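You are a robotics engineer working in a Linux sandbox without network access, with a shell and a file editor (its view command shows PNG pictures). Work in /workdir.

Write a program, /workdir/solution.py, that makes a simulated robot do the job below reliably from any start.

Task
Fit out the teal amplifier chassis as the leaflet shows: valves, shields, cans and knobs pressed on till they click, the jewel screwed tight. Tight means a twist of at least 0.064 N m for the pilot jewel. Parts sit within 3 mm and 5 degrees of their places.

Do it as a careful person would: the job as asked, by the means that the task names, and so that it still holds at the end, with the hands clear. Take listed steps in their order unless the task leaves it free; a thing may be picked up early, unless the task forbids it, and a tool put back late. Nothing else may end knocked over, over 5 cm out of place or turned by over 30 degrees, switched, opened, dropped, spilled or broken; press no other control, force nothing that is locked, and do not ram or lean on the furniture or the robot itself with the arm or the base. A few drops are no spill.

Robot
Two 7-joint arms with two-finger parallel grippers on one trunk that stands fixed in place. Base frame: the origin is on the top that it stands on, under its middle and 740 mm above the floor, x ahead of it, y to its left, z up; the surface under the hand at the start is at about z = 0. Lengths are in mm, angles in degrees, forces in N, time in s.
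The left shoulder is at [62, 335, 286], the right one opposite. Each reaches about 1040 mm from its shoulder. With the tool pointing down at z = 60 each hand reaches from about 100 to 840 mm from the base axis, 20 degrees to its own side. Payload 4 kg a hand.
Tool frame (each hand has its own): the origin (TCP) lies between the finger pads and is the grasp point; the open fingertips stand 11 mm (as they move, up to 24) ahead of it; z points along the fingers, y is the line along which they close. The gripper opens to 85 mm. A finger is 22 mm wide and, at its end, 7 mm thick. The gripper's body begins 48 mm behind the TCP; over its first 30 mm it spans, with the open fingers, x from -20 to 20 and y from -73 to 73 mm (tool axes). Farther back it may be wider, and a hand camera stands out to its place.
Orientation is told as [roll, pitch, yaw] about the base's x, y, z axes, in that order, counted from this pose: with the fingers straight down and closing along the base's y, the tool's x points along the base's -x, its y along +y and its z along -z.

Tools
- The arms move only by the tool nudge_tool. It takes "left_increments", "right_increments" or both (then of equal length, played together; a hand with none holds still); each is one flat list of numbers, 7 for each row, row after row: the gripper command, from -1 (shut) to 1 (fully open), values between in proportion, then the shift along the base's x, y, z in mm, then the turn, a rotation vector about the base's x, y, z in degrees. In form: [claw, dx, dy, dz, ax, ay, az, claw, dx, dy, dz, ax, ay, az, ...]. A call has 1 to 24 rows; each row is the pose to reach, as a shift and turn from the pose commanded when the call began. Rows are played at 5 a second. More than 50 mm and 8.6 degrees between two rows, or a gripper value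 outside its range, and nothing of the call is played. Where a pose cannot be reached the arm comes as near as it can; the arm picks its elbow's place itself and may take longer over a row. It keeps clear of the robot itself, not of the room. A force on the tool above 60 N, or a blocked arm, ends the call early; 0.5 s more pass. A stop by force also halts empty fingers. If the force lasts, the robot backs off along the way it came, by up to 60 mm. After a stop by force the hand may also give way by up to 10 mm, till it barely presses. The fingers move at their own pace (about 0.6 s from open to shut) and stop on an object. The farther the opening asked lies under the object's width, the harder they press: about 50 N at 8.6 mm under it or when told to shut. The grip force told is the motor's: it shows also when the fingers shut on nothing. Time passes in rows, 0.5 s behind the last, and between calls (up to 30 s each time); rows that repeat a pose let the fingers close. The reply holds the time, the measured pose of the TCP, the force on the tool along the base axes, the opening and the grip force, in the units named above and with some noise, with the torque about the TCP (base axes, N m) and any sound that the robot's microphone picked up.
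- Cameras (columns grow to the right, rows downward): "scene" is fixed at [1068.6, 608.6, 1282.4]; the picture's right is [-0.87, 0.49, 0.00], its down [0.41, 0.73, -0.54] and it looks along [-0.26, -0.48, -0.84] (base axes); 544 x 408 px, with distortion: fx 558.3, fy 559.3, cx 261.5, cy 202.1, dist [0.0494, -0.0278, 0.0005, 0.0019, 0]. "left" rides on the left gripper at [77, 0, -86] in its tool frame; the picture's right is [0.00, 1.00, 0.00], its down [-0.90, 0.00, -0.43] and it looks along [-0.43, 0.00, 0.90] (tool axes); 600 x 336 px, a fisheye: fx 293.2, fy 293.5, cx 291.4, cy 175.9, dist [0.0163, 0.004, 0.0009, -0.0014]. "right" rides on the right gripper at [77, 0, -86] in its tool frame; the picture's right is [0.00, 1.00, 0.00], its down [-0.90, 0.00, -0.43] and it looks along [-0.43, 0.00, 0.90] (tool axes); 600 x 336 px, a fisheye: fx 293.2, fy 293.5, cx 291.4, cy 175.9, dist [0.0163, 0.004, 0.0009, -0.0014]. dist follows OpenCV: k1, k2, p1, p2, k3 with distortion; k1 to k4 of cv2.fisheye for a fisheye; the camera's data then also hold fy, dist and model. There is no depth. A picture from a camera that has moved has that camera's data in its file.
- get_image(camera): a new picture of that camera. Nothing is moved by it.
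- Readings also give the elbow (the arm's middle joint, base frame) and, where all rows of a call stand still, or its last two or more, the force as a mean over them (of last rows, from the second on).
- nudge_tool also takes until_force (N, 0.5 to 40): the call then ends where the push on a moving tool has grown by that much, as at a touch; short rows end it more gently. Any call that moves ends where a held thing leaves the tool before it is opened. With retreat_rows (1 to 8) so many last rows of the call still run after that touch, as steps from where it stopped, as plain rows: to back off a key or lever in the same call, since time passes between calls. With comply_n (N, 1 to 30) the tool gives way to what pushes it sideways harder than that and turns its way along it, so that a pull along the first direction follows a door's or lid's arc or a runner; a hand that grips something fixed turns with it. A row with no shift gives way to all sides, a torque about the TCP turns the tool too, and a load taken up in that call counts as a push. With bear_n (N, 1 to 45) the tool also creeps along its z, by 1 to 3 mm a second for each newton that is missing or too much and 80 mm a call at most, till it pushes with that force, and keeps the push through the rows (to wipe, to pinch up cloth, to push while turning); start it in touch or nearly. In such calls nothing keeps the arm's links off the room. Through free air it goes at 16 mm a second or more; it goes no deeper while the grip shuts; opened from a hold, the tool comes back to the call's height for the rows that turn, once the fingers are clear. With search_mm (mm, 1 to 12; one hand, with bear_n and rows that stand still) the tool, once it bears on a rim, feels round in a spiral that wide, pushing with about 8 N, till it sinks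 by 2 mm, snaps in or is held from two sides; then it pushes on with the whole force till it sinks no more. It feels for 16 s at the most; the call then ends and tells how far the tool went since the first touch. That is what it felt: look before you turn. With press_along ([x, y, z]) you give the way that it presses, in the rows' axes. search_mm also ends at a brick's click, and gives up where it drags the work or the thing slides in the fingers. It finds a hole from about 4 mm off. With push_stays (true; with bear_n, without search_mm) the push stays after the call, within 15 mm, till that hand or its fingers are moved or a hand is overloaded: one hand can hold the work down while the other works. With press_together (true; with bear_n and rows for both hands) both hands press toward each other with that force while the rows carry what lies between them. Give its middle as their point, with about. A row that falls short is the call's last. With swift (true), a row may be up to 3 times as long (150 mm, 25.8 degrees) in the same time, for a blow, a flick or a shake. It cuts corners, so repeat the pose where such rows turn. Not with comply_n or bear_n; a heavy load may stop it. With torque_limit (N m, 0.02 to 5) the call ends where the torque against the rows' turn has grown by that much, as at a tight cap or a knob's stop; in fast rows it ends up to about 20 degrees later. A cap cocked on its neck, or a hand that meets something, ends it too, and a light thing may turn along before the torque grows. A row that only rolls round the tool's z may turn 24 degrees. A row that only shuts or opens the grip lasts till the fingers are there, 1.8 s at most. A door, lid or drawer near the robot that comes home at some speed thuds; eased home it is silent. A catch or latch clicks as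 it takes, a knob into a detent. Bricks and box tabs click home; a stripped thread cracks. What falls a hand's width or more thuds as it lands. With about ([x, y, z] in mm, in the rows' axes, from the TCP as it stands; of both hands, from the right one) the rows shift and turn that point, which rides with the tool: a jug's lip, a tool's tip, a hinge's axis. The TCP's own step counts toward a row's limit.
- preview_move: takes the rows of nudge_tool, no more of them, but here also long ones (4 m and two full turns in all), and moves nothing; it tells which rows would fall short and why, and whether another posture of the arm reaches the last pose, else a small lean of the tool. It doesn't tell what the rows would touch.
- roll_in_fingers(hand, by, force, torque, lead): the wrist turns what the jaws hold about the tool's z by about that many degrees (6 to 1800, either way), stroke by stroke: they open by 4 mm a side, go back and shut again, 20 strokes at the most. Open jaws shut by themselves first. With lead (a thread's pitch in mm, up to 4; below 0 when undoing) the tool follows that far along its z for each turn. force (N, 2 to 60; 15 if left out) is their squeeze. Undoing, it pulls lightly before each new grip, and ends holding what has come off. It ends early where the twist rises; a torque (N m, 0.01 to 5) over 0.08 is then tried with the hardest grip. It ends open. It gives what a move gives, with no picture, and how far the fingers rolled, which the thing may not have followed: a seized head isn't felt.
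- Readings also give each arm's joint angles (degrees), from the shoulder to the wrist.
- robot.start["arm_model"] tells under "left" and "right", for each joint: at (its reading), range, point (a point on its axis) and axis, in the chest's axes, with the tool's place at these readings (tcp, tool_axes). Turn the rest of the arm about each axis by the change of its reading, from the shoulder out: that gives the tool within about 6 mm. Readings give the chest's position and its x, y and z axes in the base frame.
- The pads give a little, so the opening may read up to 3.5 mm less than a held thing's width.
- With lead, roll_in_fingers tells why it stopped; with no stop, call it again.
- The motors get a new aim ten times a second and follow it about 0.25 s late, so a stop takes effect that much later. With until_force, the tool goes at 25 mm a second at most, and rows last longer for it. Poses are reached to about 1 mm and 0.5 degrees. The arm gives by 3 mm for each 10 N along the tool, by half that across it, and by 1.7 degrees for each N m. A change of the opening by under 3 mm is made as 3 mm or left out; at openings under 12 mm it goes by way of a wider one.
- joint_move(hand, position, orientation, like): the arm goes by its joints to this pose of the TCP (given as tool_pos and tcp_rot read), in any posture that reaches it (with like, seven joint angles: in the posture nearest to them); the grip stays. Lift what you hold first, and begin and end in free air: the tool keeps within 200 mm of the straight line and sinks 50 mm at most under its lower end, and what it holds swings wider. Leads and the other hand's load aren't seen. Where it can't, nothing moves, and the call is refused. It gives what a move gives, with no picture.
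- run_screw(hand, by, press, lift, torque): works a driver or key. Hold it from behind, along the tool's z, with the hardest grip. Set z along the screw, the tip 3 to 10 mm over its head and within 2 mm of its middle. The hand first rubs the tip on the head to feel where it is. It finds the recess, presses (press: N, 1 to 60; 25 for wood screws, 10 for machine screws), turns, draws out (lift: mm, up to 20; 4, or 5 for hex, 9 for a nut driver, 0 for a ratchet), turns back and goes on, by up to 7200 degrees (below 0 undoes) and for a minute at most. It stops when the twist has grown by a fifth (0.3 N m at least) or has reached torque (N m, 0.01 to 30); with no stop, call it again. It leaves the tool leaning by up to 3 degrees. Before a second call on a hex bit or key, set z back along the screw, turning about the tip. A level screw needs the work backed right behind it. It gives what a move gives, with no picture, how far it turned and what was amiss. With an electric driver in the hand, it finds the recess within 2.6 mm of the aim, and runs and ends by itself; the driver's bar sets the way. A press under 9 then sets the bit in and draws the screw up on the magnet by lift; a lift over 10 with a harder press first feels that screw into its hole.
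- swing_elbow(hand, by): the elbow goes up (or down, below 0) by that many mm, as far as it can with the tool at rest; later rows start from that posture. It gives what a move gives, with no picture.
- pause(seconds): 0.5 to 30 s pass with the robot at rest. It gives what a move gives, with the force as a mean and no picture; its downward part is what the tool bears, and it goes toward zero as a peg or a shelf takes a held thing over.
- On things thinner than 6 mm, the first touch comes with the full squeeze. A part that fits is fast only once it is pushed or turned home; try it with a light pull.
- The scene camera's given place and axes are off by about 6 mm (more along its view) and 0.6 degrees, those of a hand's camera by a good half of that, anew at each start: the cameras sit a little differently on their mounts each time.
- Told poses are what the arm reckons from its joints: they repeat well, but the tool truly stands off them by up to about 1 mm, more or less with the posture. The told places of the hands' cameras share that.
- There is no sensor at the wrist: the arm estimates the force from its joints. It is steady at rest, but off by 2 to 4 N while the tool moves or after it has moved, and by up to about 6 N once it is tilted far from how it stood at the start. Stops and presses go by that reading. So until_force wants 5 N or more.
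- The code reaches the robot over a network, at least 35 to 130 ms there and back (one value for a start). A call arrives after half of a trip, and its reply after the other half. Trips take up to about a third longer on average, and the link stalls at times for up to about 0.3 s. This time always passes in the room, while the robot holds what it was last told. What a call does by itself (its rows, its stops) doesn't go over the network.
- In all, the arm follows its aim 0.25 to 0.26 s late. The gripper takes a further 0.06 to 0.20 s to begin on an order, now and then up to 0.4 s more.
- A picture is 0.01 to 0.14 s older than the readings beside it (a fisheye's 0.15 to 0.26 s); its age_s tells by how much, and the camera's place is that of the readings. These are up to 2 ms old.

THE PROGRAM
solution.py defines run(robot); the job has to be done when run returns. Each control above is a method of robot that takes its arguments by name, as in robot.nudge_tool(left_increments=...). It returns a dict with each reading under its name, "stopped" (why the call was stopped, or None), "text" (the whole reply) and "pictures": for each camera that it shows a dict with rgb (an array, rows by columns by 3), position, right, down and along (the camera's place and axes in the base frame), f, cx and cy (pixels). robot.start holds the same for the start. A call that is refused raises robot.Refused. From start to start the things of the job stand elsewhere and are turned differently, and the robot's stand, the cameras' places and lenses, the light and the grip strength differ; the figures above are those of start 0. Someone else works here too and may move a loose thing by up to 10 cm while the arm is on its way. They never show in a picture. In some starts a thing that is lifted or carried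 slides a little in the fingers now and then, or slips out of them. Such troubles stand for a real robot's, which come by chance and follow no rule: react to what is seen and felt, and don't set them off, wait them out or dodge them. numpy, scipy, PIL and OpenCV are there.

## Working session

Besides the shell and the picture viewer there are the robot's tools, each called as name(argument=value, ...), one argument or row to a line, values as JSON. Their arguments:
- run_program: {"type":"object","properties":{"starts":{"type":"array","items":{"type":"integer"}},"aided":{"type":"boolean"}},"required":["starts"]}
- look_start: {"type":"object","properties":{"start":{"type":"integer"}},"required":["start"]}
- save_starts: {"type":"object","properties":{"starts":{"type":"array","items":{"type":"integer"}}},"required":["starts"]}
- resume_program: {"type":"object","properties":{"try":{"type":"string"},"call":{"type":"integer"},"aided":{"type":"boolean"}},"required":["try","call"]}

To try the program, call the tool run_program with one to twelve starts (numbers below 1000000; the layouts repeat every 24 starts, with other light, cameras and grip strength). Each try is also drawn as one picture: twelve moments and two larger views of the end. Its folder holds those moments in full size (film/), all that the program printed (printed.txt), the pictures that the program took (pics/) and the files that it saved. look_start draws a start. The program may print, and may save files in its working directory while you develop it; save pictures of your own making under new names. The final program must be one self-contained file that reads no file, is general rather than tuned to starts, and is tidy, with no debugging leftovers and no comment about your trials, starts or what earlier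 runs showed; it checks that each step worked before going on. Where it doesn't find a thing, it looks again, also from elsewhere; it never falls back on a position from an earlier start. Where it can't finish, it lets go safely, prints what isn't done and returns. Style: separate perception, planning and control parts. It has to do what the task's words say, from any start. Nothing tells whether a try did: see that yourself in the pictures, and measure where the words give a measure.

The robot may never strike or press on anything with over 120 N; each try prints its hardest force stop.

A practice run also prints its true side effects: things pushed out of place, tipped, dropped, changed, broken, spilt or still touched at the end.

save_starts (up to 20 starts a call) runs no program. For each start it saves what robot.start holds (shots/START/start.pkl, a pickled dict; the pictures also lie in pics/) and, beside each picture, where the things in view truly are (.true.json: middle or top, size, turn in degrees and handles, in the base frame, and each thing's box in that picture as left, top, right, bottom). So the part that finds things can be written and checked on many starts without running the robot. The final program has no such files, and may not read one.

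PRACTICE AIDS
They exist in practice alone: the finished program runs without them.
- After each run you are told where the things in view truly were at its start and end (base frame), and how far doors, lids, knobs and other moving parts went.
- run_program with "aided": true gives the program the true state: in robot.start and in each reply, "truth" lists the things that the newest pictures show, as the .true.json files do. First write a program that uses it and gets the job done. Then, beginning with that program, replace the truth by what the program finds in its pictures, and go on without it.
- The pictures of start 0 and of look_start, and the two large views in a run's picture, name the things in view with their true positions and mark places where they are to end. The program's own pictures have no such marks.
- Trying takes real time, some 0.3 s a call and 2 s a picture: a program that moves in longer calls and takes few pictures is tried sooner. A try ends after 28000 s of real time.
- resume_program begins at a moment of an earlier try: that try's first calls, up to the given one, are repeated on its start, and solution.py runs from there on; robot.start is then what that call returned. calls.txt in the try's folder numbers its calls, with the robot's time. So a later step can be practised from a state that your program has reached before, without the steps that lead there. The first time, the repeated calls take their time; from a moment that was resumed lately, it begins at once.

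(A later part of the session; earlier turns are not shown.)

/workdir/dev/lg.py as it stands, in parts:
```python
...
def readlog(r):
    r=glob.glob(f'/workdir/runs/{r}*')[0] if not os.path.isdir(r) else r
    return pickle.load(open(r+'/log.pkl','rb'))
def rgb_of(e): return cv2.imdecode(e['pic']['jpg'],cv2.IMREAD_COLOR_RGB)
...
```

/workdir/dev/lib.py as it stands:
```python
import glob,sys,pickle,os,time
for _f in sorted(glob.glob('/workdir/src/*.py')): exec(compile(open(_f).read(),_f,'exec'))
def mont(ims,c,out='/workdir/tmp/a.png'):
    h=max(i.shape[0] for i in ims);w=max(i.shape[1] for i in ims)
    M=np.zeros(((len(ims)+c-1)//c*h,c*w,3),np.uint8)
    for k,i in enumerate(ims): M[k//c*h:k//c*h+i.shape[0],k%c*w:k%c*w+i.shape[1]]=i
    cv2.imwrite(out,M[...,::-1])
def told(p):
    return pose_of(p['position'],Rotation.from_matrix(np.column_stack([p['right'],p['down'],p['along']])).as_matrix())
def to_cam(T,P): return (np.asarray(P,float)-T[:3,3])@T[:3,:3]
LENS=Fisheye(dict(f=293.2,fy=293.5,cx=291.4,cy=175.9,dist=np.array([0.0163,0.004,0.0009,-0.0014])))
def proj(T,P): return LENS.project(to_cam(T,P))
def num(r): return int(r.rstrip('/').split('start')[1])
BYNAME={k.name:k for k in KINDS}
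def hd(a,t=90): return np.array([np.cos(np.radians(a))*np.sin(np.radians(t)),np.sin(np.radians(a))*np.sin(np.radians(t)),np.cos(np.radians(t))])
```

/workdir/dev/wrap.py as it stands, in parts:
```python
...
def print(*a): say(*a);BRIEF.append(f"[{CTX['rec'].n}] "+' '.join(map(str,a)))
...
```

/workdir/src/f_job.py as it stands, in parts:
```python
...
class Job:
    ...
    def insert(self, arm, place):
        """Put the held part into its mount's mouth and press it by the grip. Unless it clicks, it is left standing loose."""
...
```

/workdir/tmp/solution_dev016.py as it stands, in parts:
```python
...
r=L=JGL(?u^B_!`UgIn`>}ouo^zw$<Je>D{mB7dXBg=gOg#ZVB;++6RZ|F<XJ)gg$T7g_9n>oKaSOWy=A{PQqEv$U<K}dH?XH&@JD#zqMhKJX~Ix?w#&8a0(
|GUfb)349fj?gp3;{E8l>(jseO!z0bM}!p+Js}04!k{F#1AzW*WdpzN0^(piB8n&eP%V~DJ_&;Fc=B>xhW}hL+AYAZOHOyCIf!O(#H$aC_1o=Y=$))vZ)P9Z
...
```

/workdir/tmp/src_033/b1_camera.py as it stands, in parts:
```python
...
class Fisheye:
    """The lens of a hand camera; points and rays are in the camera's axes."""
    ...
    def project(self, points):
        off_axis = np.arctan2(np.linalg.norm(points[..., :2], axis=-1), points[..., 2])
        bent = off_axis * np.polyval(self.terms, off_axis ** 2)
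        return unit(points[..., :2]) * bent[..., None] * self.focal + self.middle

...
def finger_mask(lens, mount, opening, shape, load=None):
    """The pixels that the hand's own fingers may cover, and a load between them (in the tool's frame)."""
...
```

View /workdir/tmp/b.png

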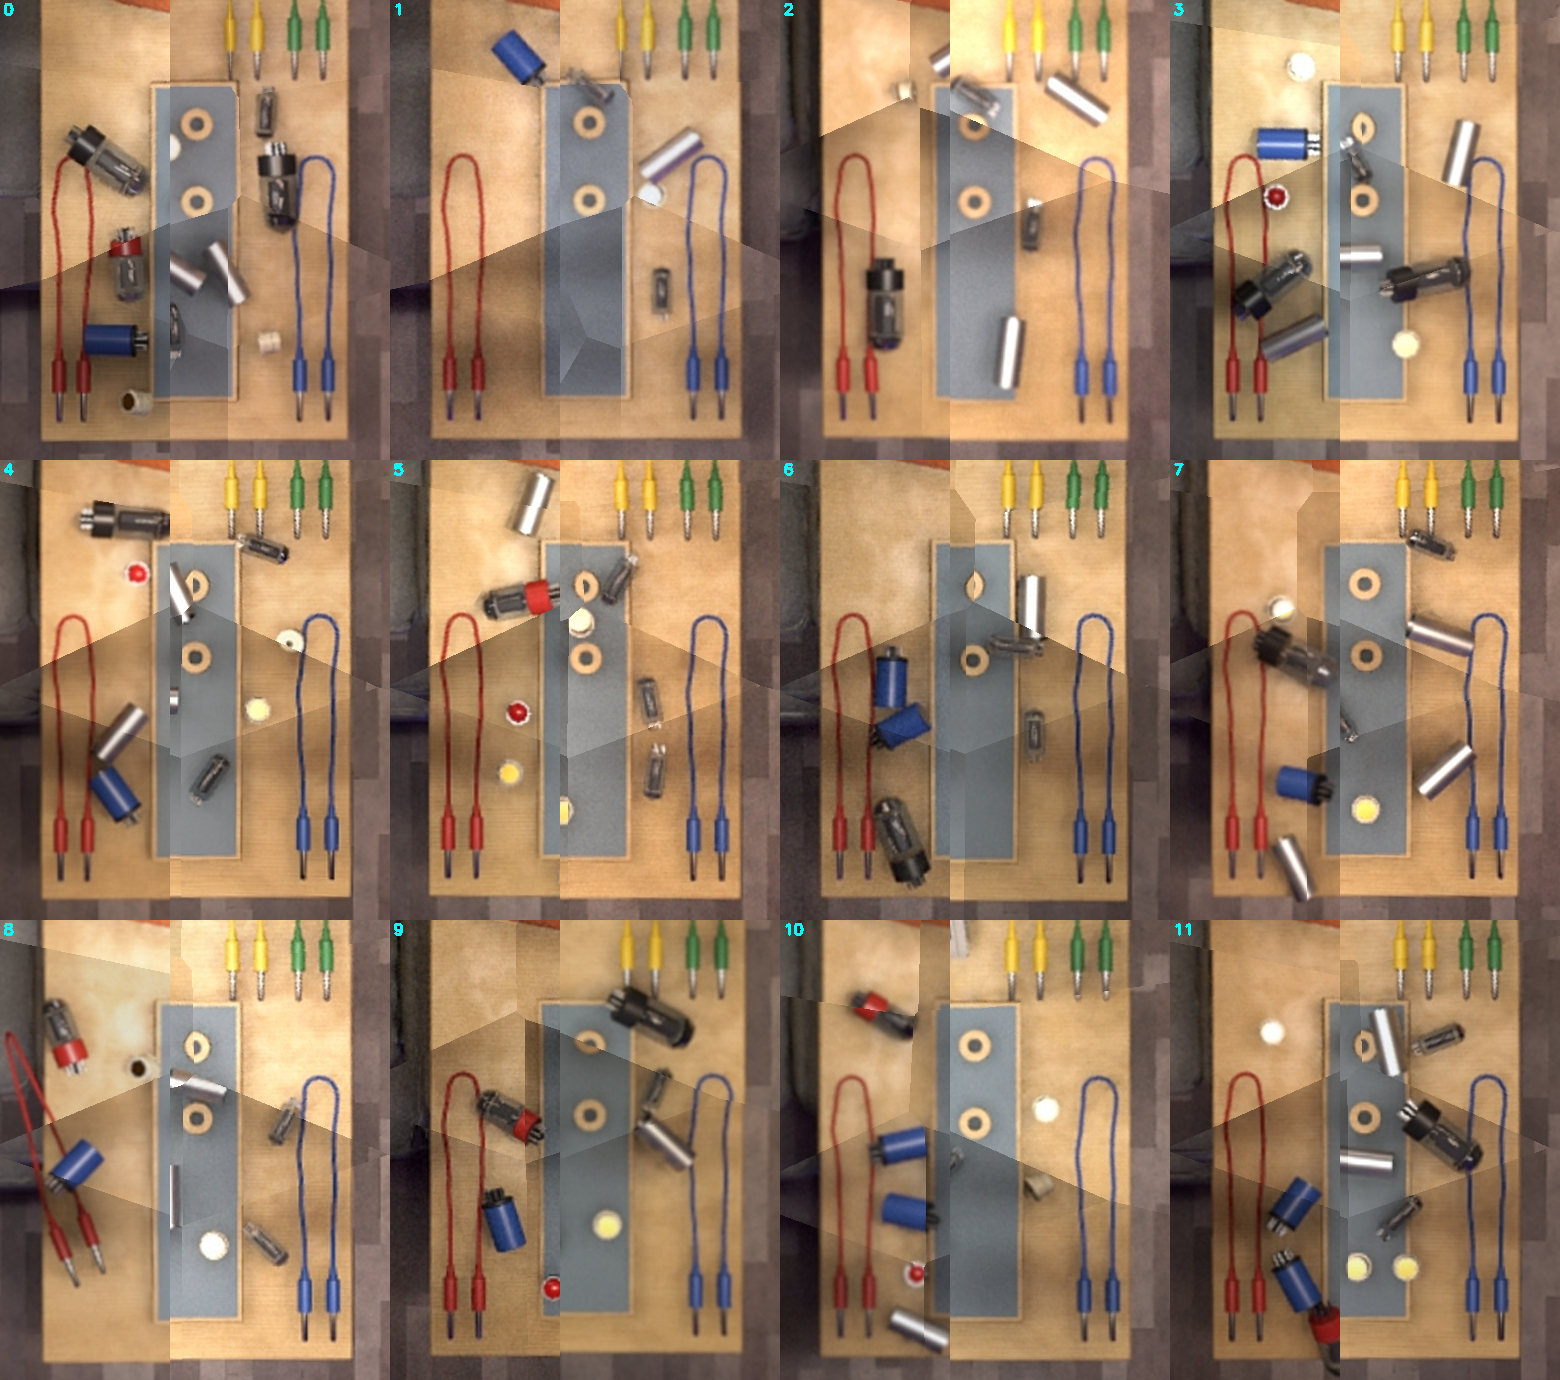

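View /workdir/tmp/a.png

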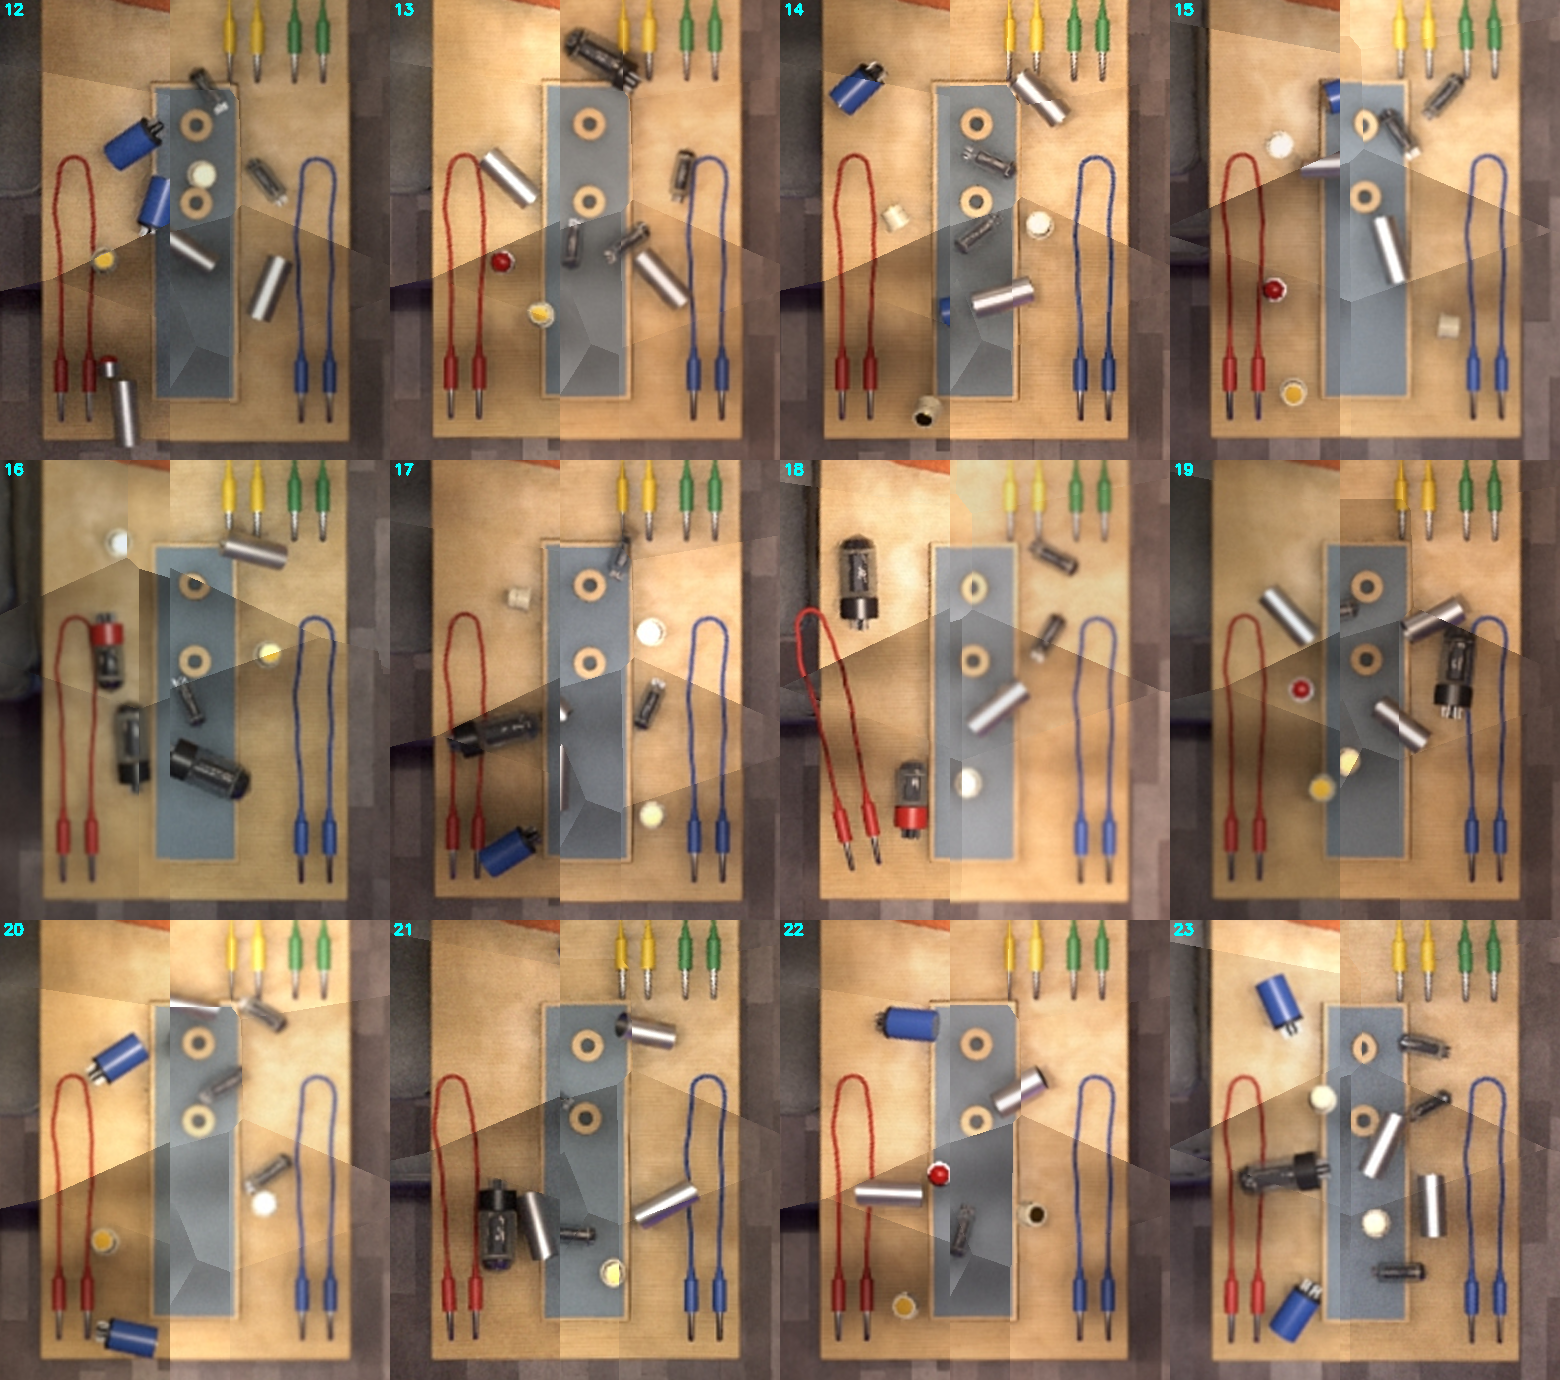

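```bash
cd /workdir/dev; cat > ../tmp/cab.py <<'E'
import sys;sys.path.insert(0,'/workdir/dev')
from lg import *
D=readlog('043_start92');P=[e for e in D['log'] if 'pic' in e];M={e['side']:e['mount'] for e in P}
def prof(ns,x,y0):
    A=[];b=[]
    for n in ns:
        e=D['log'][n-1];T=told(e['pic'])@M[e['side']];L=Fisheye(e['pic']);ys=np.arange(y0-12,y0+12,.25);G=np.column_stack([0*ys+x,ys,0*ys+3])
        px=L.project(to_cam(T,G)).astype('f4');m=finger_mask(L,M[e['side']],e['width'],(336,600)).astype('u1')
        if cv2.remap(1-m,px[:,:1],px[:,1:],0).min()==0: continue
        c=cv2.remap(rgb_of(e).astype('f4'),px[:,:1],px[:,1:],cv2.INTER_LINEAR)[:,0];r=c[:,0]/(c[:,1]+3)
        w=r>(r.max()+np.median(r)*1.3)/2.3
        if r.max()<2: continue
        y=ys[w].mean();s=(y-T[1,3])/(3-T[2,3]);A.append([1,-s]);b.append(y-3*s)
    if len(A)>1 and np.ptp(np.array(A)[:,1])>.2: q=np.linalg.lstsq(np.array(A),np.array(b),rcond=None);return q[0].round(1),len(A),round(w.sum()/4,1)
for y0 in(-482,-510):
    print([(x,prof([831,833,835,838,598-4,598-2,598,633-4,633-2,633],x,y0)) for x in range(700,500,-15)])
E
python3 ../tmp/cab.py 2>&1 | sed 's/array//g; s/np.float64//g'
```

```text
Traceback (most recent call last):
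  File "/workdir/dev/../tmp/cab.py", line 16, in <module>
    print([(x,prof([831,833,835,838,598-4,598-2,598,633-4,633-2,633],x,y0)) for x in range(700,500,-15)])
              ~~~~^^^^^^^^^^^^^^^^^^^^^^^^^^^^^^^^^^^^^^^^^^^^^^^^^^^^^^^^
  File "/workdir/dev/../tmp/cab.py", line 7, in prof
    e=D['log'][n-1];T=told(e['pic'])@M[e['side']];L=Fisheye(e['pic']);ys=np.arange(y0-12,y0+12,.25);G=np.column_stack([0*ys+x,ys,0*ys+3])
                           ~^^^^^^^
KeyError: 'pic'
```

```bash
cd /workdir/dev; sed -i "s/\[831,833,835,838,598-4,598-2,598,633-4,633-2,633\]/[e['n'] for e in P if e['side']=='right' and 585<e['n']<839 and told(e['pic'])[1,3]<-330]/" ../tmp/cab.py; python3 ../tmp/cab.py 2>&1 | sed 's/array//g; s/np.float64//g'
```

```text
[(700, (([-482.4,    6.2]), 9, (6.8))), (685, (([-482.4,    6.9]), 10, (4.2))), (670, (([-482. ,    5.1]), 10, (3.2))), (655, (([-481.7,    3.4]), 11, (3.5))), (640, (([-481.2,    2.5]), 10, (3.8))), (625, (([-480. ,    2.2]), 7, (3.8))), (610, (([-478.6,    2.1]), 7, (3.5))), (595, (([-478.7,    2.3]), 7, (3.2))), (580, (([-478.3,    1.9]), 7, (3.2))), (565, (([-478.5,    2.1]), 8, (3.2))), (550, (([-479.7,    2.1]), 8, (3.2))), (535, (([-481.4,    2.1]), 10, (3.2))), (520, (([-484. ,    2.1]), 8, (3.2))), (505, (([-492.6,    2.5]), 5, (3.8)))]
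[(700, (([-510.5,    6. ]), 6, (5.0))), (685, (([-510.5,    5.6]), 7, (4.2))), (670, (([-510.7,    4.8]), 9, (3.2))), (655, (([-510.5,    3.5]), 6, (4.5))), (640, (([-510.9,    2.4]), 6, (4.5))), (625, (([-511.8,    1.9]), 5, (4.2))), (610, (([-511.4,    2. ]), 5, (4.5))), (595, (([-512.5,    2. ]), 4, (3.8))), (580, (([-513.9,    1.8]), 4, (3.5))), (565, (([-516.4,    2. ]), 4, (3.5))), (550, (([-516.4,    1.8]), 4, (3.8))), (535, (([-513.9,    2. ]), 6, (4.2))), (520, (([-512.,    2.]), 7, (4.5))), (505, (([-501. ,    3.2]), 6, (6.8)))]
```

```bash
cd /workdir/dev; ls -t | head -40; cat mklog.py 2>/dev/null; cat train.py; tail -5 ../nets/n7.log; head -3 ../nets/n7.log; cat ../tmp/ie.py
```

```text
ortho.py
wrap.py
x_press.py
x_state.py
lg.py
x_spiral.py
mktask.py
aid.py
x_untangle.py
pv.py
calib.py
label.py
export.py
train.py
net.py
tr.sh
mkdata.py
scene0.py
head.py
lib.py
collect.py
__pycache__
ex.py
cam.py
"""train.py out.pkl steps [init.pkl] [lr] [threads] [qat]"""
from net import *
import pickle,sys,time,threading
N=160;BATCH=16
def load(pattern='/workdir/data/*.pkl',skip=()):
    D=[];A=[];Wt=[]
    for f in sorted(glob.glob(pattern)):
        if any(f.endswith(s) for s in skip): continue
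        for s in pickle.load(open(f,'rb')):
            t=s[2];ids=cv2.imdecode(s[1],0);cnt=np.bincount(ids.ravel(),minlength=256)
            for j in range(3,len(t)):
                k=int(t[j,0]);d=t[j,6]
                if d>520 or cnt[j]<40 or not(0<t[j,1]<600 and 0<t[j,2]<336): continue
                w=(1.5,1.2,1.2,1.5,.8,1,2.5,.15,.25,.25,.6,.08,.1,.08)[k-1]*min(1,(260/d)**2)
                if t.shape[1]>8: w*=t[j,8]
                A.append((len(D),j));Wt.append(w)
            D.append(s)
    return D,A,np.cumsum(Wt)/np.sum(Wt)
def sample(data,rng):
    D,A,cum=data;i,j=A[min(np.searchsorted(cum,rng.random()),len(A)-1)];jp,pn,t=D[i][:3];rgb=cv2.imdecode(jp,cv2.IMREAD_COLOR_RGB);ids=cv2.imdecode(pn,0)
    c=t[j,1:3]+0;s=min(np.exp(rng.uniform(np.log(.9),np.log(1.95)))*t[j,6]/293,rng.uniform(1.2,1.5))
    if rng.random()<.15: c=rng.uniform([30,30],[570,300]);s=rng.uniform(.7,1.4)
    c=c+rng.uniform(-42,42,2)/s;c=np.clip(c,[40/s,40/s],[600-40/s,336-40/s])
    a=rng.uniform(0,2*np.pi) if rng.random()<.7 else rng.integers(4)*np.pi/2
    R=np.array([[np.cos(a),-np.sin(a)],[np.sin(a),np.cos(a)]])@np.diag([1,rng.choice([-1,1])])
    M=np.column_stack([R*s,(N-1)/2-s*R@c])
    if s<.8: rgb=cv2.GaussianBlur(rgb,(0,0),.35/s)
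    im=cv2.warpAffine(rgb,M,(N,N),flags=cv2.INTER_LINEAR).astype('f4')/255
    I=cv2.warpAffine(ids,M,(N,N),flags=cv2.INTER_NEAREST,borderValue=255)
    if rng.random()<.25: im=cv2.GaussianBlur(im,(0,0),rng.uniform(.4,1.1))
    g=im.mean(-1,keepdims=True);im=np.maximum(g+(im-g)*np.float32(rng.uniform(.8,1.2)),0)
    im=im**np.float32(np.exp(rng.normal(0,.12)))*np.exp(rng.normal(0,.2)+rng.normal(0,.06,3)).astype('f4')
    if rng.random()<.3: im*=np.exp(cv2.resize(rng.normal(-.1,.3,(4,4)).astype('f4'),(N,N),interpolation=cv2.INTER_CUBIC))[...,None]
    if rng.random()<.3: im+=rng.standard_normal((N,N,3),'f4')*np.float32(rng.uniform(0,.02))
    im=(np.sqrt(np.clip(im,0,1))-np.float32(.6))*4
    cls=np.zeros(256,int);cls[:len(t)]=t[:,0];sub=np.stack([I[::2,::2],I[::2,1::2],I[1::2,::2],I[1::2,1::2]]).reshape(4,-1)
    valid=(sub!=255).all(0);C=cls[sub];top=sub.max(0);fg=np.flatnonzero(valid&(top>2)&((sub==top).sum(0)>=2));k=top[fg]
    px=np.column_stack([fg%(N//2),fg//(N//2)])*2+.5
    tgt=np.column_stack([t[k,5],(t[k,1:3]@M[:,:2].T+M[:,2]-px)/16,t[k,3:5]@R.T]).astype('f4')
    ppm=s*293/np.maximum(t[:,6],1);wi=np.clip(ppm/.8,0,1)**2;area=np.bincount(k,minlength=len(t))
    wr=(wi[k]*np.minimum(12/np.sqrt(area[k]),2)).astype('f4')
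    return im,C,valid,fg,tgt,wr,(cls[k]<=7)|(cls[k]==14)
def loss(o,C,valid,fg,tgt,wr,hasaxis):
    o=o.reshape(-1,o.shape[-1]);z=o[:,:NCLS]-o[:,:NCLS].max(1,keepdims=True);e=np.exp(z);S=e.sum(1,keepdims=True);p=e/S;n=np.arange(len(o))
    w=valid*np.where((C>14).any(0),np.float32(.3),np.float32(1));ce=((np.log(S[:,0])-z[n,C].mean(0))*w).sum()
    for c in C: p[n,c]-=.25
    d=np.zeros_like(o);d[:,:NCLS]=p*w[:,None];r=o[fg,NCLS:]-tgt
    no=np.sqrt((r[:,1:3]**2).sum(1)+.01);na=np.sqrt((r[:,[0,3,4]]**2).sum(1)+.25);g=np.empty_like(r)
    g[:,1:3]=r[:,1:3]/no[:,None]*1.0;g[:,[0,3,4]]=r[:,[0,3,4]]*(hasaxis/na)[:,None]*1.5;d[fg,NCLS:]=g*wr[:,None]
    return d/1000,np.array([ce/1000,(np.hypot(r[:,1],r[:,2])*wr).sum()*16,wr.sum(),(np.linalg.norm(r[:,[0,3,4]],axis=1)*wr*hasaxis).sum(),(wr*hasaxis).sum()])
def ns(g):
    x=g/(np.linalg.norm(g)+1e-12)
    for _ in range(5): a=x.T@x;x=3.4445*x+x@(-4.775*a+2.0315*a@a)
    return x
def steps_of(W): return [np.sqrt((w**2).mean())/(5 if 0<k<len(W)-4 else 24) for k,w in enumerate(W)]
def quant(W): return [(np.clip(np.round(w/q),-127,127)*q).astype('f4') for w,q in zip(W,steps_of(W))]
if __name__=='__main__':
    a=sys.argv+[None]*6;out,steps=a[1],int(a[2]);W,B=pickle.load(open(a[3],'rb')) if a[3] and a[3]!='-' else init();LR=float(a[4] or .015);NT=int(a[5] or 2);QAT=float(a[6] or 0)
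    data=load(skip=os.environ.get('SKIP','').split());print(len(data[0]),len(data[1]),flush=True)
    rngs=[np.random.default_rng() for _ in range(NT)];P=W+B;m=[p*0 for p in P];v=[p*0 for p in P];tot=0;t0=time.time();gn=None
    for it in range(1,steps+1):
        net=Net(quant(W) if it>steps*(1-QAT) else W,B);res=[None]*NT
        def work(q):
            G=net.grads();st=0
            for _ in range(BATCH//NT):
                s=sample(data,rngs[q]);keep=[];o=net.forward(s[0],keep);d,l=loss(o,*s[1:]);net.backward(keep,d.reshape(o.shape),G);st=st+l
            res[q]=(G,st)
        th=[threading.Thread(target=work,args=(q,)) for q in range(1,NT)];[t.start() for t in th];work(0);[t.join() for t in th]
        tot=tot+sum(r[1] for r in res);f=min(it/100,1,(1-(it-1)/steps)/.7+.01)
        G=[np.bincount(IDX[k].ravel(),sum(r[0][0][k] for r in res).ravel()).reshape(W[k].shape).astype('f4') for k in range(len(W))]+[sum(r[0][1][k] for r in res).reshape(-1,4).sum(1) for k in range(len(W))]
        n=np.sqrt(sum((g**2).sum() for g in G));gn=n if gn is None else gn;clip=np.float32(min(1,2*gn/n));gn=.98*gn+.02*min(n,2*gn)
        for k,(p,g) in enumerate(zip(P,G)):
            g=g*clip
            if 0<k<len(W)-4:
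                m[k]=.92*m[k]+g;u=ns((g+.92*m[k]).ravel()[IDX[k]].reshape(-1,p.shape[-1]*4))
                p*=np.float32(1-LR*f*.025);p-=np.float32(LR*f)*u.reshape(p.shape+(4,))[...,0]
            else:
                m[k]=.9*m[k]+.1*g;v[k]=.99*v[k]+.01*g*g;p-=(LR*f*.5*(m[k]/(1-.9**it))/(np.sqrt(v[k]/(1-.99**it))+1e-8)).astype('f4')
        if it%250==0 or it==steps or it==20:
            k=250 if it>20 else 20;print(it,int(time.time()-t0),'ce %.4f off %.2f axis %.3f'%(tot[0]/k/BATCH,tot[1]/tot[2],tot[3]/tot[4]),flush=True);tot=0
            pickle.dump((quant(W) if it==steps and QAT else W,B),open(out,'wb'))
23000 7418 ce 0.5301 off 5.83 axis 0.279
23250 7499 ce 0.5498 off 5.92 axis 0.276
23500 7586 ce 0.5213 off 5.86 axis 0.277
23750 7680 ce 0.5230 off 5.75 axis 0.273
24000 7774 ce 0.5217 off 5.69 axis 0.271
8905 110251
20 6 ce 0.5747 off 6.48 axis 0.279
250 84 ce 0.6821 off 7.24 axis 0.341
"""ie.py net glob: inspections against truth -> tmp/ie_net.pkl"""
import sys;sys.path.insert(0,'/workdir/dev')
import lib
exec(open(f'/workdir/nets/z_{sys.argv[1]}.py').read(),lib.__dict__)
from lg import *
out=[];raw={};_s=lib.settle
def st(b,v):
    r=_s(b,v);raw[id(r)]=b;return r
lib.settle=st
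for r in sorted(glob.glob(f'/workdir/runs/{sys.argv[2]}')):
    D=readlog(r);P=[e for e in D['log'] if 'pic' in e];i=0
    while i<len(P):
        G=[]
        while i<len(P) and P[i]['stack']=='inspect>look' and len(G)<3: G.append(P[i]);i+=1
        if not G: i+=1;continue
        b=bench_at(D,G[0]['n']);b.loose=[];V=[View(dict(e['pic'],rgb=rgb_of(e)),Camera(e['mount']),e['width'],CLOSE_DISTANCE) for e in G]
        c=meeting_point([Sighting(v,None,unit([0,-0.12,1]),None) for v in V])[0];F=b.update(V)
        T=[t for t in G[-1]['r']['truth'] if t['name'] in BYNAME and BYNAME[t['name']] in PART_KINDS and np.linalg.norm(t['centre']-c)<70 and not b.is_over_deck(t['centre'])]
        for t in T:
            m=[q for q in F if np.linalg.norm(q.centre-t['centre'])<10];q=m[0] if m else None
            out.append(dict(run=num(r),n=G[0]['n'],name=t['name'],main=np.linalg.norm(t['centre']-c)<15,tilt=t['tilt'],ok=bool(q and q.kind.name==t['name']),**(dict(d=q.centre-t['centre'],dr=raw[id(q)].centre-t['centre'],ft=q.tilt,rt=raw[id(q)].tilt,ev=q.evidence) if q else {})))
pickle.dump(out,open(f'/workdir/tmp/ie_{sys.argv[1]}.pkl','wb'))
```

```bash
cd /workdir/dev; cat mktask.py export.py; cat net.py | head -60; cat ../tmp/ie2.py; free -m
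```

```text
"""mktask.py runs...: labelled pictures of aided task runs -> data/<run>.pkl"""
from lg import *
from label import *
from mkdata import pack,shift,leaf
from calib import calib
from scipy.optimize import linear_sum_assignment as lsa
SC=pickle.load(open('/workdir/tmp/scenes.pkl','rb'))
def place_of(k,xy): return [p for st in LEAFLET_STEPS for p in st if p.kind.name==k and p.xy==xy][0]
def cal_of(r,P):
    f=r+'/cal.pkl'
    if not os.path.exists(f):
        sh=[dict(e['pic'],rgb=rgb_of(e),side=e['side'],truth=e['r']['truth']) for e in P if 'get_to_know_bench>circle' in e['stack']]
        c=calib(sh);pickle.dump({k:c[k] for k in('mount','chassis','med','n')},open(f,'wb'))
    return pickle.load(open(f,'rb'))
def scenes(r,D=None):
    """for each picture: (entry, camera pose, chassis, bodies with .w weights, unsure bodies, held body in tool frame)"""
    D=D or readlog(r);n=num(r)%24;P=[e for e in D['log'] if 'pic' in e];c=cal_of(r,P)
    known=collections.defaultdict(dict)
    for e in P:
        for k,p,a,su,ev in e['loose']: known[k][tuple(p.round(2))]=(p,a,e['n'])
    state=[dict(name=k,centre=np.array(p,float),axis=a,ok=ok,tilt=angle_between(a,UP),first=True) for k,p,a,ok in SC[n]]
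    ch0=P[0]['r']['truth'][0];out=[];holds=collections.defaultdict(list)
    for e in P:
        T=e['r']['truth'];ch=c['chassis'];tc=[t for t in T if 'chassis' in t['name']]
        if tc:
            d=np.subtract(tc[0]['centre'],ch0['centre'])
            if np.linalg.norm(d)>3 or abs(wrap(tc[0]['yaw']-ch0['yaw']))>1: ch=level_pose(*tc[0]['centre'][:2],tc[0]['yaw'])
            else: ch=shifted(ch,.7*d)
        for kind in PART_KINDS:
            A=[s for s in state if s['name']==kind.name];B=[t for t in T if t['name']==kind.name]
            for s in A: s['now']=False
            if not B: continue
            for i,j in zip(*lsa(np.sqrt(np.linalg.norm(np.array([s['centre'] for s in A])[:,None]-[t['centre'] for t in B],axis=-1)))):
                s,t=A[i],B[j];p=np.array(t['centre']);s['now']=True
                if np.linalg.norm(p-s['centre'])<2.1 and abs(t['tilt']-s['tilt'])<3 and s['ok']: s['centre']=p;continue
                s['first']=False;near=sorted([(np.linalg.norm(q-p)+abs(angle_between(a,UP)-t['tilt'])/3,m,a) for q,a,m in known[kind.name].values() if m>e['n']-40 and np.linalg.norm(q-p)<25],key=lambda x:x[0])
                ax,ok=UP,t['tilt']<3
                if not ok and near:
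                    a=near[0][2]
                    if abs(t['tilt']-90)<5: ax=max((hd(t['yaw']+k,t['tilt']) for k in(90,-90)),key=lambda q:q@a);ok=ax@a>.93
                    else: ax=hd(heading_of(a),t['tilt']);ok=near[0][0]<4
                s.update(centre=p,axis=ax,ok=ok,tilt=t['tilt'])
        bodies=[];unsure=[];held=None;rest=list(state)
        for k,xy in e['fitted']:
            b=place_of(k,xy).seated.moved(ch);b.w=1.5;bodies.append(b);A=[s for s in rest if s['name']==k]
            s=min(A,key=lambda s:np.linalg.norm(s['centre']-b.centre)*s['now']+20*(not s['now']));rest=[q for q in rest if q is not s]
            if s['now'] and np.linalg.norm(s['centre']-b.centre)>3: unsure.append(b)
        if e['held']:
            h=Body(BYNAME[e['held'][0]],*e['held'][1:3]);w=h.moved(e['tool']);A=[s for s in rest if s['name']==h.kind.name]
            if not A: break
            s=min(A,key=lambda s:np.linalg.norm(s['centre']-w.centre)*s['now']+45*(not s['now']))
            if h.kind.width-6<e['width']:
                rest=[q for q in rest if q is not s];ok=True
                if s['now']:
                    h.centre=apply(np.linalg.inv(e['tool']),[s['centre']])[0];ok=abs(s['tilt']-w.tilt)<3.6 and abs(h.centre[1])<3;h.centre[1]=0
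                    s['ok']=False
                else: s.update(centre=w.centre,ok=False,first=False);ok=h.kind is JEWEL
                held=h;held.ok=ok;holds[(e['side'],h.kind.name,round(e['held'][2][0],3),round(e['held'][2][2],3))].append(h)
        for s in rest:
            if s['name']==JEWEL.name and not s['now'] and not s['first']:
                q=[x for x in e['loose'] if x[0]==JEWEL.name]
                if q: s.update(centre=q[0][1],axis=q[0][2],ok=q[0][4]>0)
            b=Body(BYNAME[s['name']],s['centre'],s['axis']);b.w=.35 if s['first'] else 3 if s['tilt']<3 and b.kind not in(KNOB,JEWEL) else 1.;bodies.append(b)
            if not s['ok']: unsure.append(b)
        plugs=[t for t in T if 'patch plug' in t['name']];fx=fixed_bodies(ch,np.add((640,10),shift[n]))
        if any(min(np.linalg.norm(b.centre-t['centre']) for b in fx if b.kind is LEAD_PLUG)>9 for t in plugs): break
        out.append([e,told(e['pic'])@c['mount'][e['side']],ch,bodies+fx,unsure,held])
    for H in holds.values():
        C=np.array([h.centre for h in H])
        for h,p in zip(H,C): h.centre=C[np.linalg.norm(C-p,axis=1)<2.2].mean(0)
    return out,c
if __name__=='__main__':
  for r in sys.argv[1:]:
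    n=num(r)%24;S,c=scenes(r);out=[];seen=[];mat=np.add((640,10),shift[n]);nh=nu=0
    for e,T,ch,B,un,held in S:
        key=(len(e['fitted']),e['held'] and e['held'][0])
        if sum(k==key and np.linalg.norm(t[:3]-T[:3])<12 for k,t in seen)>0: continue
        if 'survey' in e['stack'] and sum(k==key for k,t in seen)>45: continue
        seen.append((key,T))
        if held: b=held.moved(e['tool']);b.w=1.2;B=B+[b];un=un+([] if held.ok else [b]);nh+=held.ok
        rgb=rgb_of(e);ids,table=render(T,rgb,B,ch,mat,leaf[n],finger_mask(LENS,c['mount'][e['side']],e['width'],(336,600)),un);nu+=len(un)>0
        cen=np.array([proj(T,b.centre) for b in B]);w=np.ones(len(table),'f4')
        for j in range(3,len(table)):
            b=B[np.argmin(np.linalg.norm(cen-table[j,1:3],axis=1))];w[j]=getattr(b,'w',.7)*(5 if held and b is B[-1] else 1)
        out.append(pack(rgb,ids,np.column_stack([table,w])))
    pickle.dump(out,open(f'/workdir/data/{os.path.basename(r)}.pkl','wb'));print(r[-11:],len(S),len(out),'held',nh,'with unsure',nu,'cal',c['n'],round(c['med'],2),flush=True)
"""export.py net.pkl -> src/z_weights.py"""
import sys,pickle,lzma,base64,numpy as np
W,B=pickle.load(open(sys.argv[1],'rb'));fine=len(sys.argv)>2;data=b''
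for k,(w,b) in enumerate(zip(W,B)):
    q=np.sqrt((w**2).mean())/(5 if 0<k<len(W)-4 else 24)
    u=np.unique(np.abs(w));d=np.diff(u)
    if len(u)<130: q=d.min()
    elif fine: q=np.abs(w).max()/127
    data+=np.r_[q,b].astype('<f4').tobytes()+np.clip(np.round(w/q),-127,127).astype('i1').tobytes()
t=base64.b85encode(lzma.compress(data,filters=[dict(id=lzma.FILTER_LZMA2,lc=0,lp=0,pb=0,preset=9)])).decode()
open('/workdir/src/z_weights.py','w').write('\n\n# The network\'s weights in steps of a size per layer, packed by LZMA and written in base 85.\nWEIGHTS = """\n'+'\n'.join(t[i:i+120] for i in range(0,len(t),120))+'\n"""\n');print(len(t))
"""p4-equivariant U-net with hand-written backward pass (one crop at a time, padded flat layout)"""
import os;os.environ['OPENBLAS_NUM_THREADS']='1'
import numpy as np,ctypes,glob,cv2
cv2.setNumThreads(0)
_l=ctypes.CDLL(glob.glob(os.path.dirname(np.__file__)+'/../numpy.libs/libscipy_openblas*')[0])
_g=_l.scipy_cblas_sgemm64_;_I=ctypes.c_int64;_P=ctypes.c_void_p;_F=ctypes.c_float
_g.argtypes=[ctypes.c_int]*3+[_I]*3+[_F,_P,_I,_P,_I,_F,_P,_I];_g.restype=None
def conv(x,w,y,beta):
    """y[interior] = conv3x3(x) (+y); x,y padded (H+2,W+2,C) with one spare row; borders of y get garbage"""
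    H,W,C=x.shape;O=w.shape[-1];n=(H-3)*W-2;px,pw,py=x.ctypes.data,w.ctypes.data,y.ctypes.data
    m=(n+2)//3;B=max(8,min(m,900000//(3*C*O)))
    for s in range(0,m,B):
        k=min(B,m-s)
        for ph in range(3):
            for r in range(3): _g(101,111,111,k,O,3*C,1.,px+4*C*(r*W+ph+3*s),3*C,pw+4*r*3*C*O,O,1. if r or beta else 0.,py+4*O*(W+1+ph+3*s),3*O)
def wgrad(x,dy,dw):
    H,W,C=x.shape;O=dw.shape[-1];n=(H-3)*W-2;px,pw,py=x.ctypes.data,dw.ctypes.data,dy.ctypes.data
    m=(n+2)//3;B=max(8,min(m,900000//(3*C*O)))
    for s in range(0,m,B):
        k=min(B,m-s)
        for ph in range(3):
            for r in range(3): _g(101,112,111,3*C,O,k,1.,px+4*C*(r*W+ph+3*s),3*C,py+4*O*(W+1+ph+3*s),3*O,1.,pw+4*r*3*C*O,O)

NCLS=17
OPS=(('r',8),('d',12),('r',12),('d',16),('r',16),('d',20),('r',20),('r',20),('u',16),('r',16),('u',12),('r',12),('u',8),('r',8),('r',8))
def expand(w):
    """free [k,k,I,G,O] -> [k,k,I*G,O*4]"""
    return np.stack([np.rot90(np.roll(w,r,3),r) for r in range(4)],-1).reshape(w.shape[0],w.shape[1],-1,w.shape[-1]*4)
def shapes():
    S=[(4,4,3,1,8)];c=8
    for op,o in OPS: S.append((3,3,c,4,o));c=o
    return S+[(1,1,c,4,NCLS+3) for c in(20,16,12,8)]
# head: fields 0..NCLS-1 logits, NCLS axis z, NCLS+1 offset vector, NCLS+2 axis vector
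HEAD=np.zeros((NCLS+3,4,NCLS+5),'f4')
for i in range(NCLS+1): HEAD[i,:,i]=.25
for j in range(2): HEAD[NCLS+1+j,:,NCLS+1+2*j]=[.5,0,-.5,0];HEAD[NCLS+1+j,:,NCLS+2+2*j]=[0,-.5,0,.5]
HEAD=HEAD.reshape(-1,NCLS+5)
IDX=[expand(np.arange(np.prod(s)).reshape(s)) for s in shapes()]
def init(seed=0):
    rng=np.random.default_rng(seed);W=[]
    for s,op in zip(shapes(),'s'+''.join(o for o,_ in OPS)+'hhhh'):
        W.append((rng.normal(size=s)*np.sqrt(2/np.prod(s[:4]))*{'r':.4,'u':.6,'h':.3}.get(op,1)).astype('f4'))
    return W,[np.zeros(s[-1],'f4') for s in shapes()]
def down(g):
    e,o=g[::2],g[1::2];t=(e+o)*3;t[1:]+=o[:-1];t[0]+=e[0];t[:-1]+=e[1:];t[-1]+=o[-1];return t*np.float32(.25)
class Net:
    def __init__(s,W,B):
        s.W=[np.ascontiguousarray(w.ravel()[i]) for w,i in zip(W,IDX)];s.B=[np.repeat(b,4) for b in B]
        s.WT=[np.ascontiguousarray(w[::-1,::-1].transpose(0,1,3,2)) for w in s.W];s.H=[w[0,0]@HEAD for w in s.W[-4:]];s.hb=s.B[-1]@HEAD
    def grads(s): return [np.zeros_like(w) for w in s.W],[np.zeros_like(b) for b in s.B]
    def forward(s,im,keep=None):
        h,w=im.shape[0]//2,im.shape[1]//2;p=np.pad(im,((1,1),(1,1),(0,0)))
        col=np.lib.stride_tricks.as_strided(p,(h,w,4,12),(2*p.strides[0],2*p.strides[1],p.strides[0],4)).reshape(-1,48)
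        x=(col@s.W[0].reshape(48,-1)+s.B[0]).reshape(h,w,-1);skips=[];tape=[];out=0;R=[]
        for k,(op,_) in enumerate(OPS,1):
            if op=='d':
                skips.append(x);r=np.maximum(x,0);r=r[::2]+r[1::2];a=np.zeros((r.shape[0]+3,r.shape[1]//2+2,r.shape[2]),'f4');a[1:-2,1:-1]=(r[:,::2]+r[:,1::2])*.25
            else:
                a=np.zeros((x.shape[0]+3,x.shape[1]+2,x.shape[2]),'f4');np.maximum(x,0,out=a[1:-2,1:-1])
            y=np.empty(a.shape[:2]+s.B[k].shape,'f4');conv(a,s.W[k],y,0);y=y[1:-2,1:-1]+s.B[k];tape.append((x,a))
import pickle,numpy as np,sys
np.set_printoptions(suppress=True,precision=1,linewidth=180)
for n in sys.argv[1:]:
    O=pickle.load(open(f'/workdir/tmp/ie_{n}.pkl','rb'));print(n,len(O),'missed',[(o['run'],o['n'],o['name'],bool(o['main'])) for o in O if not o['ok']][:8])
    for k in sorted({o['name'] for o in O}):
        Q=[o for o in O if o['name']==k and o['ok'] and o['main']]
        if not Q: continue
        rt=np.array([o['rt']-o['tilt'] for o in Q]);ft=np.array([o['ft']-o['tilt'] for o in Q]);d=np.array([o['d'] for o in Q]);dr=np.array([o['dr'] for o in Q])
        print(f"  {k:16}{len(Q):3} xy {np.sqrt((d[:,:2]**2).sum(1).mean()):.2f} z {d[:,2].std():.2f} raw z {dr[:,2].mean():.2f}+-{dr[:,2].std():.2f} raw tilt",np.sort(abs(rt))[[len(Q)//2,-3,-2,-1]],'final',np.sort(abs(ft))[-3:])
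               total        used        free      shared  buff/cache   available
Mem:            3984         403        2695          13        1151        3580
Swap:              0           0           0
```

```bash
cd /workdir; f(){ echo "== $1"; awk -F'[][ ]' -v a=$2 -v b=$3 '$2>=a && $2<=b' runs/043_start$1/trace.txt | grep -v "refit True" | cut -c1-210; }; f 93 95 240; f 93 500 610; f 93 745 860; f 95 575 760; f 96 585 800; f 96 935 975
```

```text
== 93
[95 t202] chassis [614.5, -40.7] 90.0 50 17
[104 t232] PICK right rectifier valve [773.0, -368.0, 28.0] err [0.3, -0.4, -0.0] tilt 90/91 sure 3.6 lean 30 grip 60 merit 9.9 -> SEAT
[112 t250] rectifier valve: the part slipped out
[112 t250]   RECOVER []
[171 t367]   UNTANGLE right [61.0, -52.0, 81.0, 117.0, 25.0, 73.0, 42.0] 146
[180 t386]   survey 16 0
[187 t404] rectifier valve: no part is at hand
[187 t404]   RECOVER []
[196 t422] PICK left power valve [525.0, 219.0, 59.0] err [-0.2, -0.5, -1.5] tilt 0/0 sure 3.7 lean 0 grip 0 merit 13.1 -> SEAT
[205 t441]   held err [0.6, 0.5, 0.2] tilt 0/0 
[207 t444]   held err [0.1, 0.8, -0.6] tilt 0/0 
[218 t457]   pushes 3 [12.7,64.8,62.3]@16/5 [12.7,64.8,57.6]@19/7S [12.6,64.9,57.6]@0/2S
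[229 t485] PICK right power valve [708.0, -461.0, 18.0] err [1.8, 0.3, 0.5] tilt 90/91 sure 3.1 lean 33 grip 120 merit -2.5 -> ('LIE', [776.0, -190.0, 31.0])
[238 t504]   held err [0.2, -1.2, -0.2] tilt 90/90 
== 93
[511 t1036] PICK right valve shield [710.0, -467.0, 13.0] err [0.3, -0.8, 0.5] tilt 90/90 sure 1.5 lean 0 grip 90 merit 4.0 -> ('LIE', [701.0, -370.0, 26.0])
[518 t1050] valve shield: the part slipped out
[518 t1050]   RECOVER [('left', None, 'heard: snap'), ('right', 'stopped in row 14 (right hand): the held thing left the tool; the commanded pose is now the measured one', '')]
[578 t1166]   survey 16 8
[587 t1187] PICK right valve shield [736.0, -352.0, 25.0] err [0.1, -1.0, 0.5] tilt 90/90 sure 1.7 lean 45 grip 45 merit 7.0 -> ('UP', [776.0, -130.0, 43.0])
[599 t1210]   held err [-0.6, -0.7, -1.7] tilt 0/0 
[610 t1230] PICK left valve shield [776.0, -130.0, 43.0] err [0.1, -1.2, -0.0] tilt 0/0 sure 3.6 lean 30 grip 30 merit 12.4 -> SEAT
== 93
[753 t1499] PICK right pilot jewel [692.0, -281.0, 23.0]  sure 3.4 lean 0 grip 0 merit 12.8 -> SEAT
[761 t1514] pilot jewel: the part slipped out
[761 t1514]   RECOVER [('left', None, 'heard: snap'), ('right', 'stopped in row 6 (right hand): the held thing left the tool; the commanded pose is now the measured one', '')]
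[818 t1634]   survey 17 11
[827 t1653] PICK right pilot jewel [694.0, -335.0, 23.0]  sure 1.3 lean 30 grip 60 merit 4.0 -> ('UP', [686.0, -295.0, 23.0])
[836 t1672]   held  
[846 t1688] PICK right pilot jewel [687.0, -295.0, 23.0]  sure 3.4 lean 0 grip 0 merit 13.7 -> SEAT
[856 t1709]   held  
[858 t1712]   held  
== 95
[578 t1167] PICK right capacitor can [487.0, -411.0, 16.0] err [1.2, 0.5, -0.2] tilt 90/91 sure 3.7 lean 33 grip 60 merit 3.4 -> SEAT
[590 t1196] capacitor can: the part slipped out
[590 t1196]   RECOVER [('left', None, 'heard: snap')]
[648 t1314]   survey 17 10
[658 t1338] capacitor can: no part is at hand
[658 t1338]   RECOVER [('left', None, 'heard: snap')]
[666 t1352] PICK right capacitor can [499.0, -405.0, 16.0] err [1.1, 1.1, -0.2] tilt 90/91 sure 3.7 lean 0 grip 90 merit 5.3 -> ('LIE', [701.0, -261.0, 28.0])
[674 t1370]   held err [1.6, 0.3, 0.2] tilt 90/90 
[686 t1395] PICK left capacitor can [701.0, -260.0, 28.0] err [1.8, -1.3, -0.3] tilt 90/91 sure 3.5 lean 60 grip 30 merit 9.9 -> SEAT
[692 t1407] capacitor can: something is in the fingers' way
[692 t1407]   RECOVER []
[700 t1418] PICK left capacitor can [701.0, -260.0, 28.0] err [1.6, -1.2, -0.3] tilt 90/91 sure 3.5 lean 60 grip 30 merit 10.3 -> SEAT
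[710 t1438]   held err [-0.1, -0.3, -1.0] tilt 0/1 
[712 t1442]   held err [0.1, 0.0, -1.3] tilt 0/1 
[725 t1457]   pushes 3 [-139.9,-4.6,58.2]@14/5 [-139.7,-4.8,57.0]@24/6S [-139.6,-4.7,57.1]@1/0S
[734 t1474] PICK left control knob [703.0, 356.0, 22.0] err [0.8, -0.8, -0.0] tilt 0/0 sure 3.5 lean 15 grip 15 merit 12.7 -> SEAT
[743 t1491]   held err [2.5, -1.0, 0.3] tilt 0/0 
[745 t1494]   held err [2.3, -1.4, -0.2] tilt 0/0 
== 96
[590 t1200] PICK left capacitor can [499.0, -175.0, 28.0] err [-0.6, -2.0, -0.2] tilt 90/91 sure 3.5 lean 30 grip 60 merit 10.8 -> SEAT
[601 t1228] capacitor can: the part slipped out
[601 t1228]   RECOVER []
[665 t1364]   survey 17 10
[671 t1378] capacitor can: no part is at hand
[671 t1378]   RECOVER []
[682 t1401] PICK left capacitor can [511.0, -178.0, 28.0] err [-0.2, -1.0, -0.3] tilt 90/91 sure 3.5 lean 30 grip 60 merit 12.2 -> SEAT
[694 t1429]   held err [-0.7, -0.9, 0.2] tilt 0/0 
[696 t1433]   held err [-0.4, -0.3, 0.1] tilt 0/1 
[721 t1463]   pushes 5 [-139.8,-4.8,68.9]@16/5 [-140.7,-4.9,69.2]@18/4 [-139.3,-3.2,59.1]@15/4 [-139.7,-2.8,58.1]@27/6S [-139.8,-2.8,58.1]@2/3S
[732 t1488] PICK right control knob [728.0, -294.0, 22.0] err [1.5, -1.6, -0.0] tilt 0/0 sure 3.4 lean 15 grip 15 merit 12.7 -> SEAT
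[740 t1504]   held err [0.4, 0.3, 0.1] tilt 0/1 
[742 t1508]   held err [1.4, 0.3, -0.2] tilt 0/1 
[762 t1532]   pushes 2 [137.1,-60.7,61.0]@11/3 [137.6,-60.4,59.6]@38/8S
[773 t1564] PICK left control knob [497.0, 264.0, 22.0] err [-0.5, -1.7, 0.0] tilt 0/0 sure 3.5 lean 15 grip 15 merit 12.7 -> SEAT
[779 t1581] control knob: the part is not where it was
[779 t1581]   RECOVER [('right', None, 'heard: snap')]
[790 t1607] control knob: the part is not where it was
[790 t1607]   RECOVER [('right', None, 'heard: snap')]
== 96
[943 t2021]   rolls 13 1055.0 [(63.0, 11), (2.0, 12)]
[951 t2041] control knob: the part is not where it was
[951 t2041]   RECOVER []
[961 t2065] PICK left control knob [691.0, 370.0, 12.0] err [-0.0, -0.8, -0.0] tilt 90/93 sure 2.1 lean 30 grip 60 merit 6.4 -> ('UP', [680.0, 214.0, 22.0])
[973 t2091]   held err [0.3, -0.4, -0.1] tilt 0/3 
```

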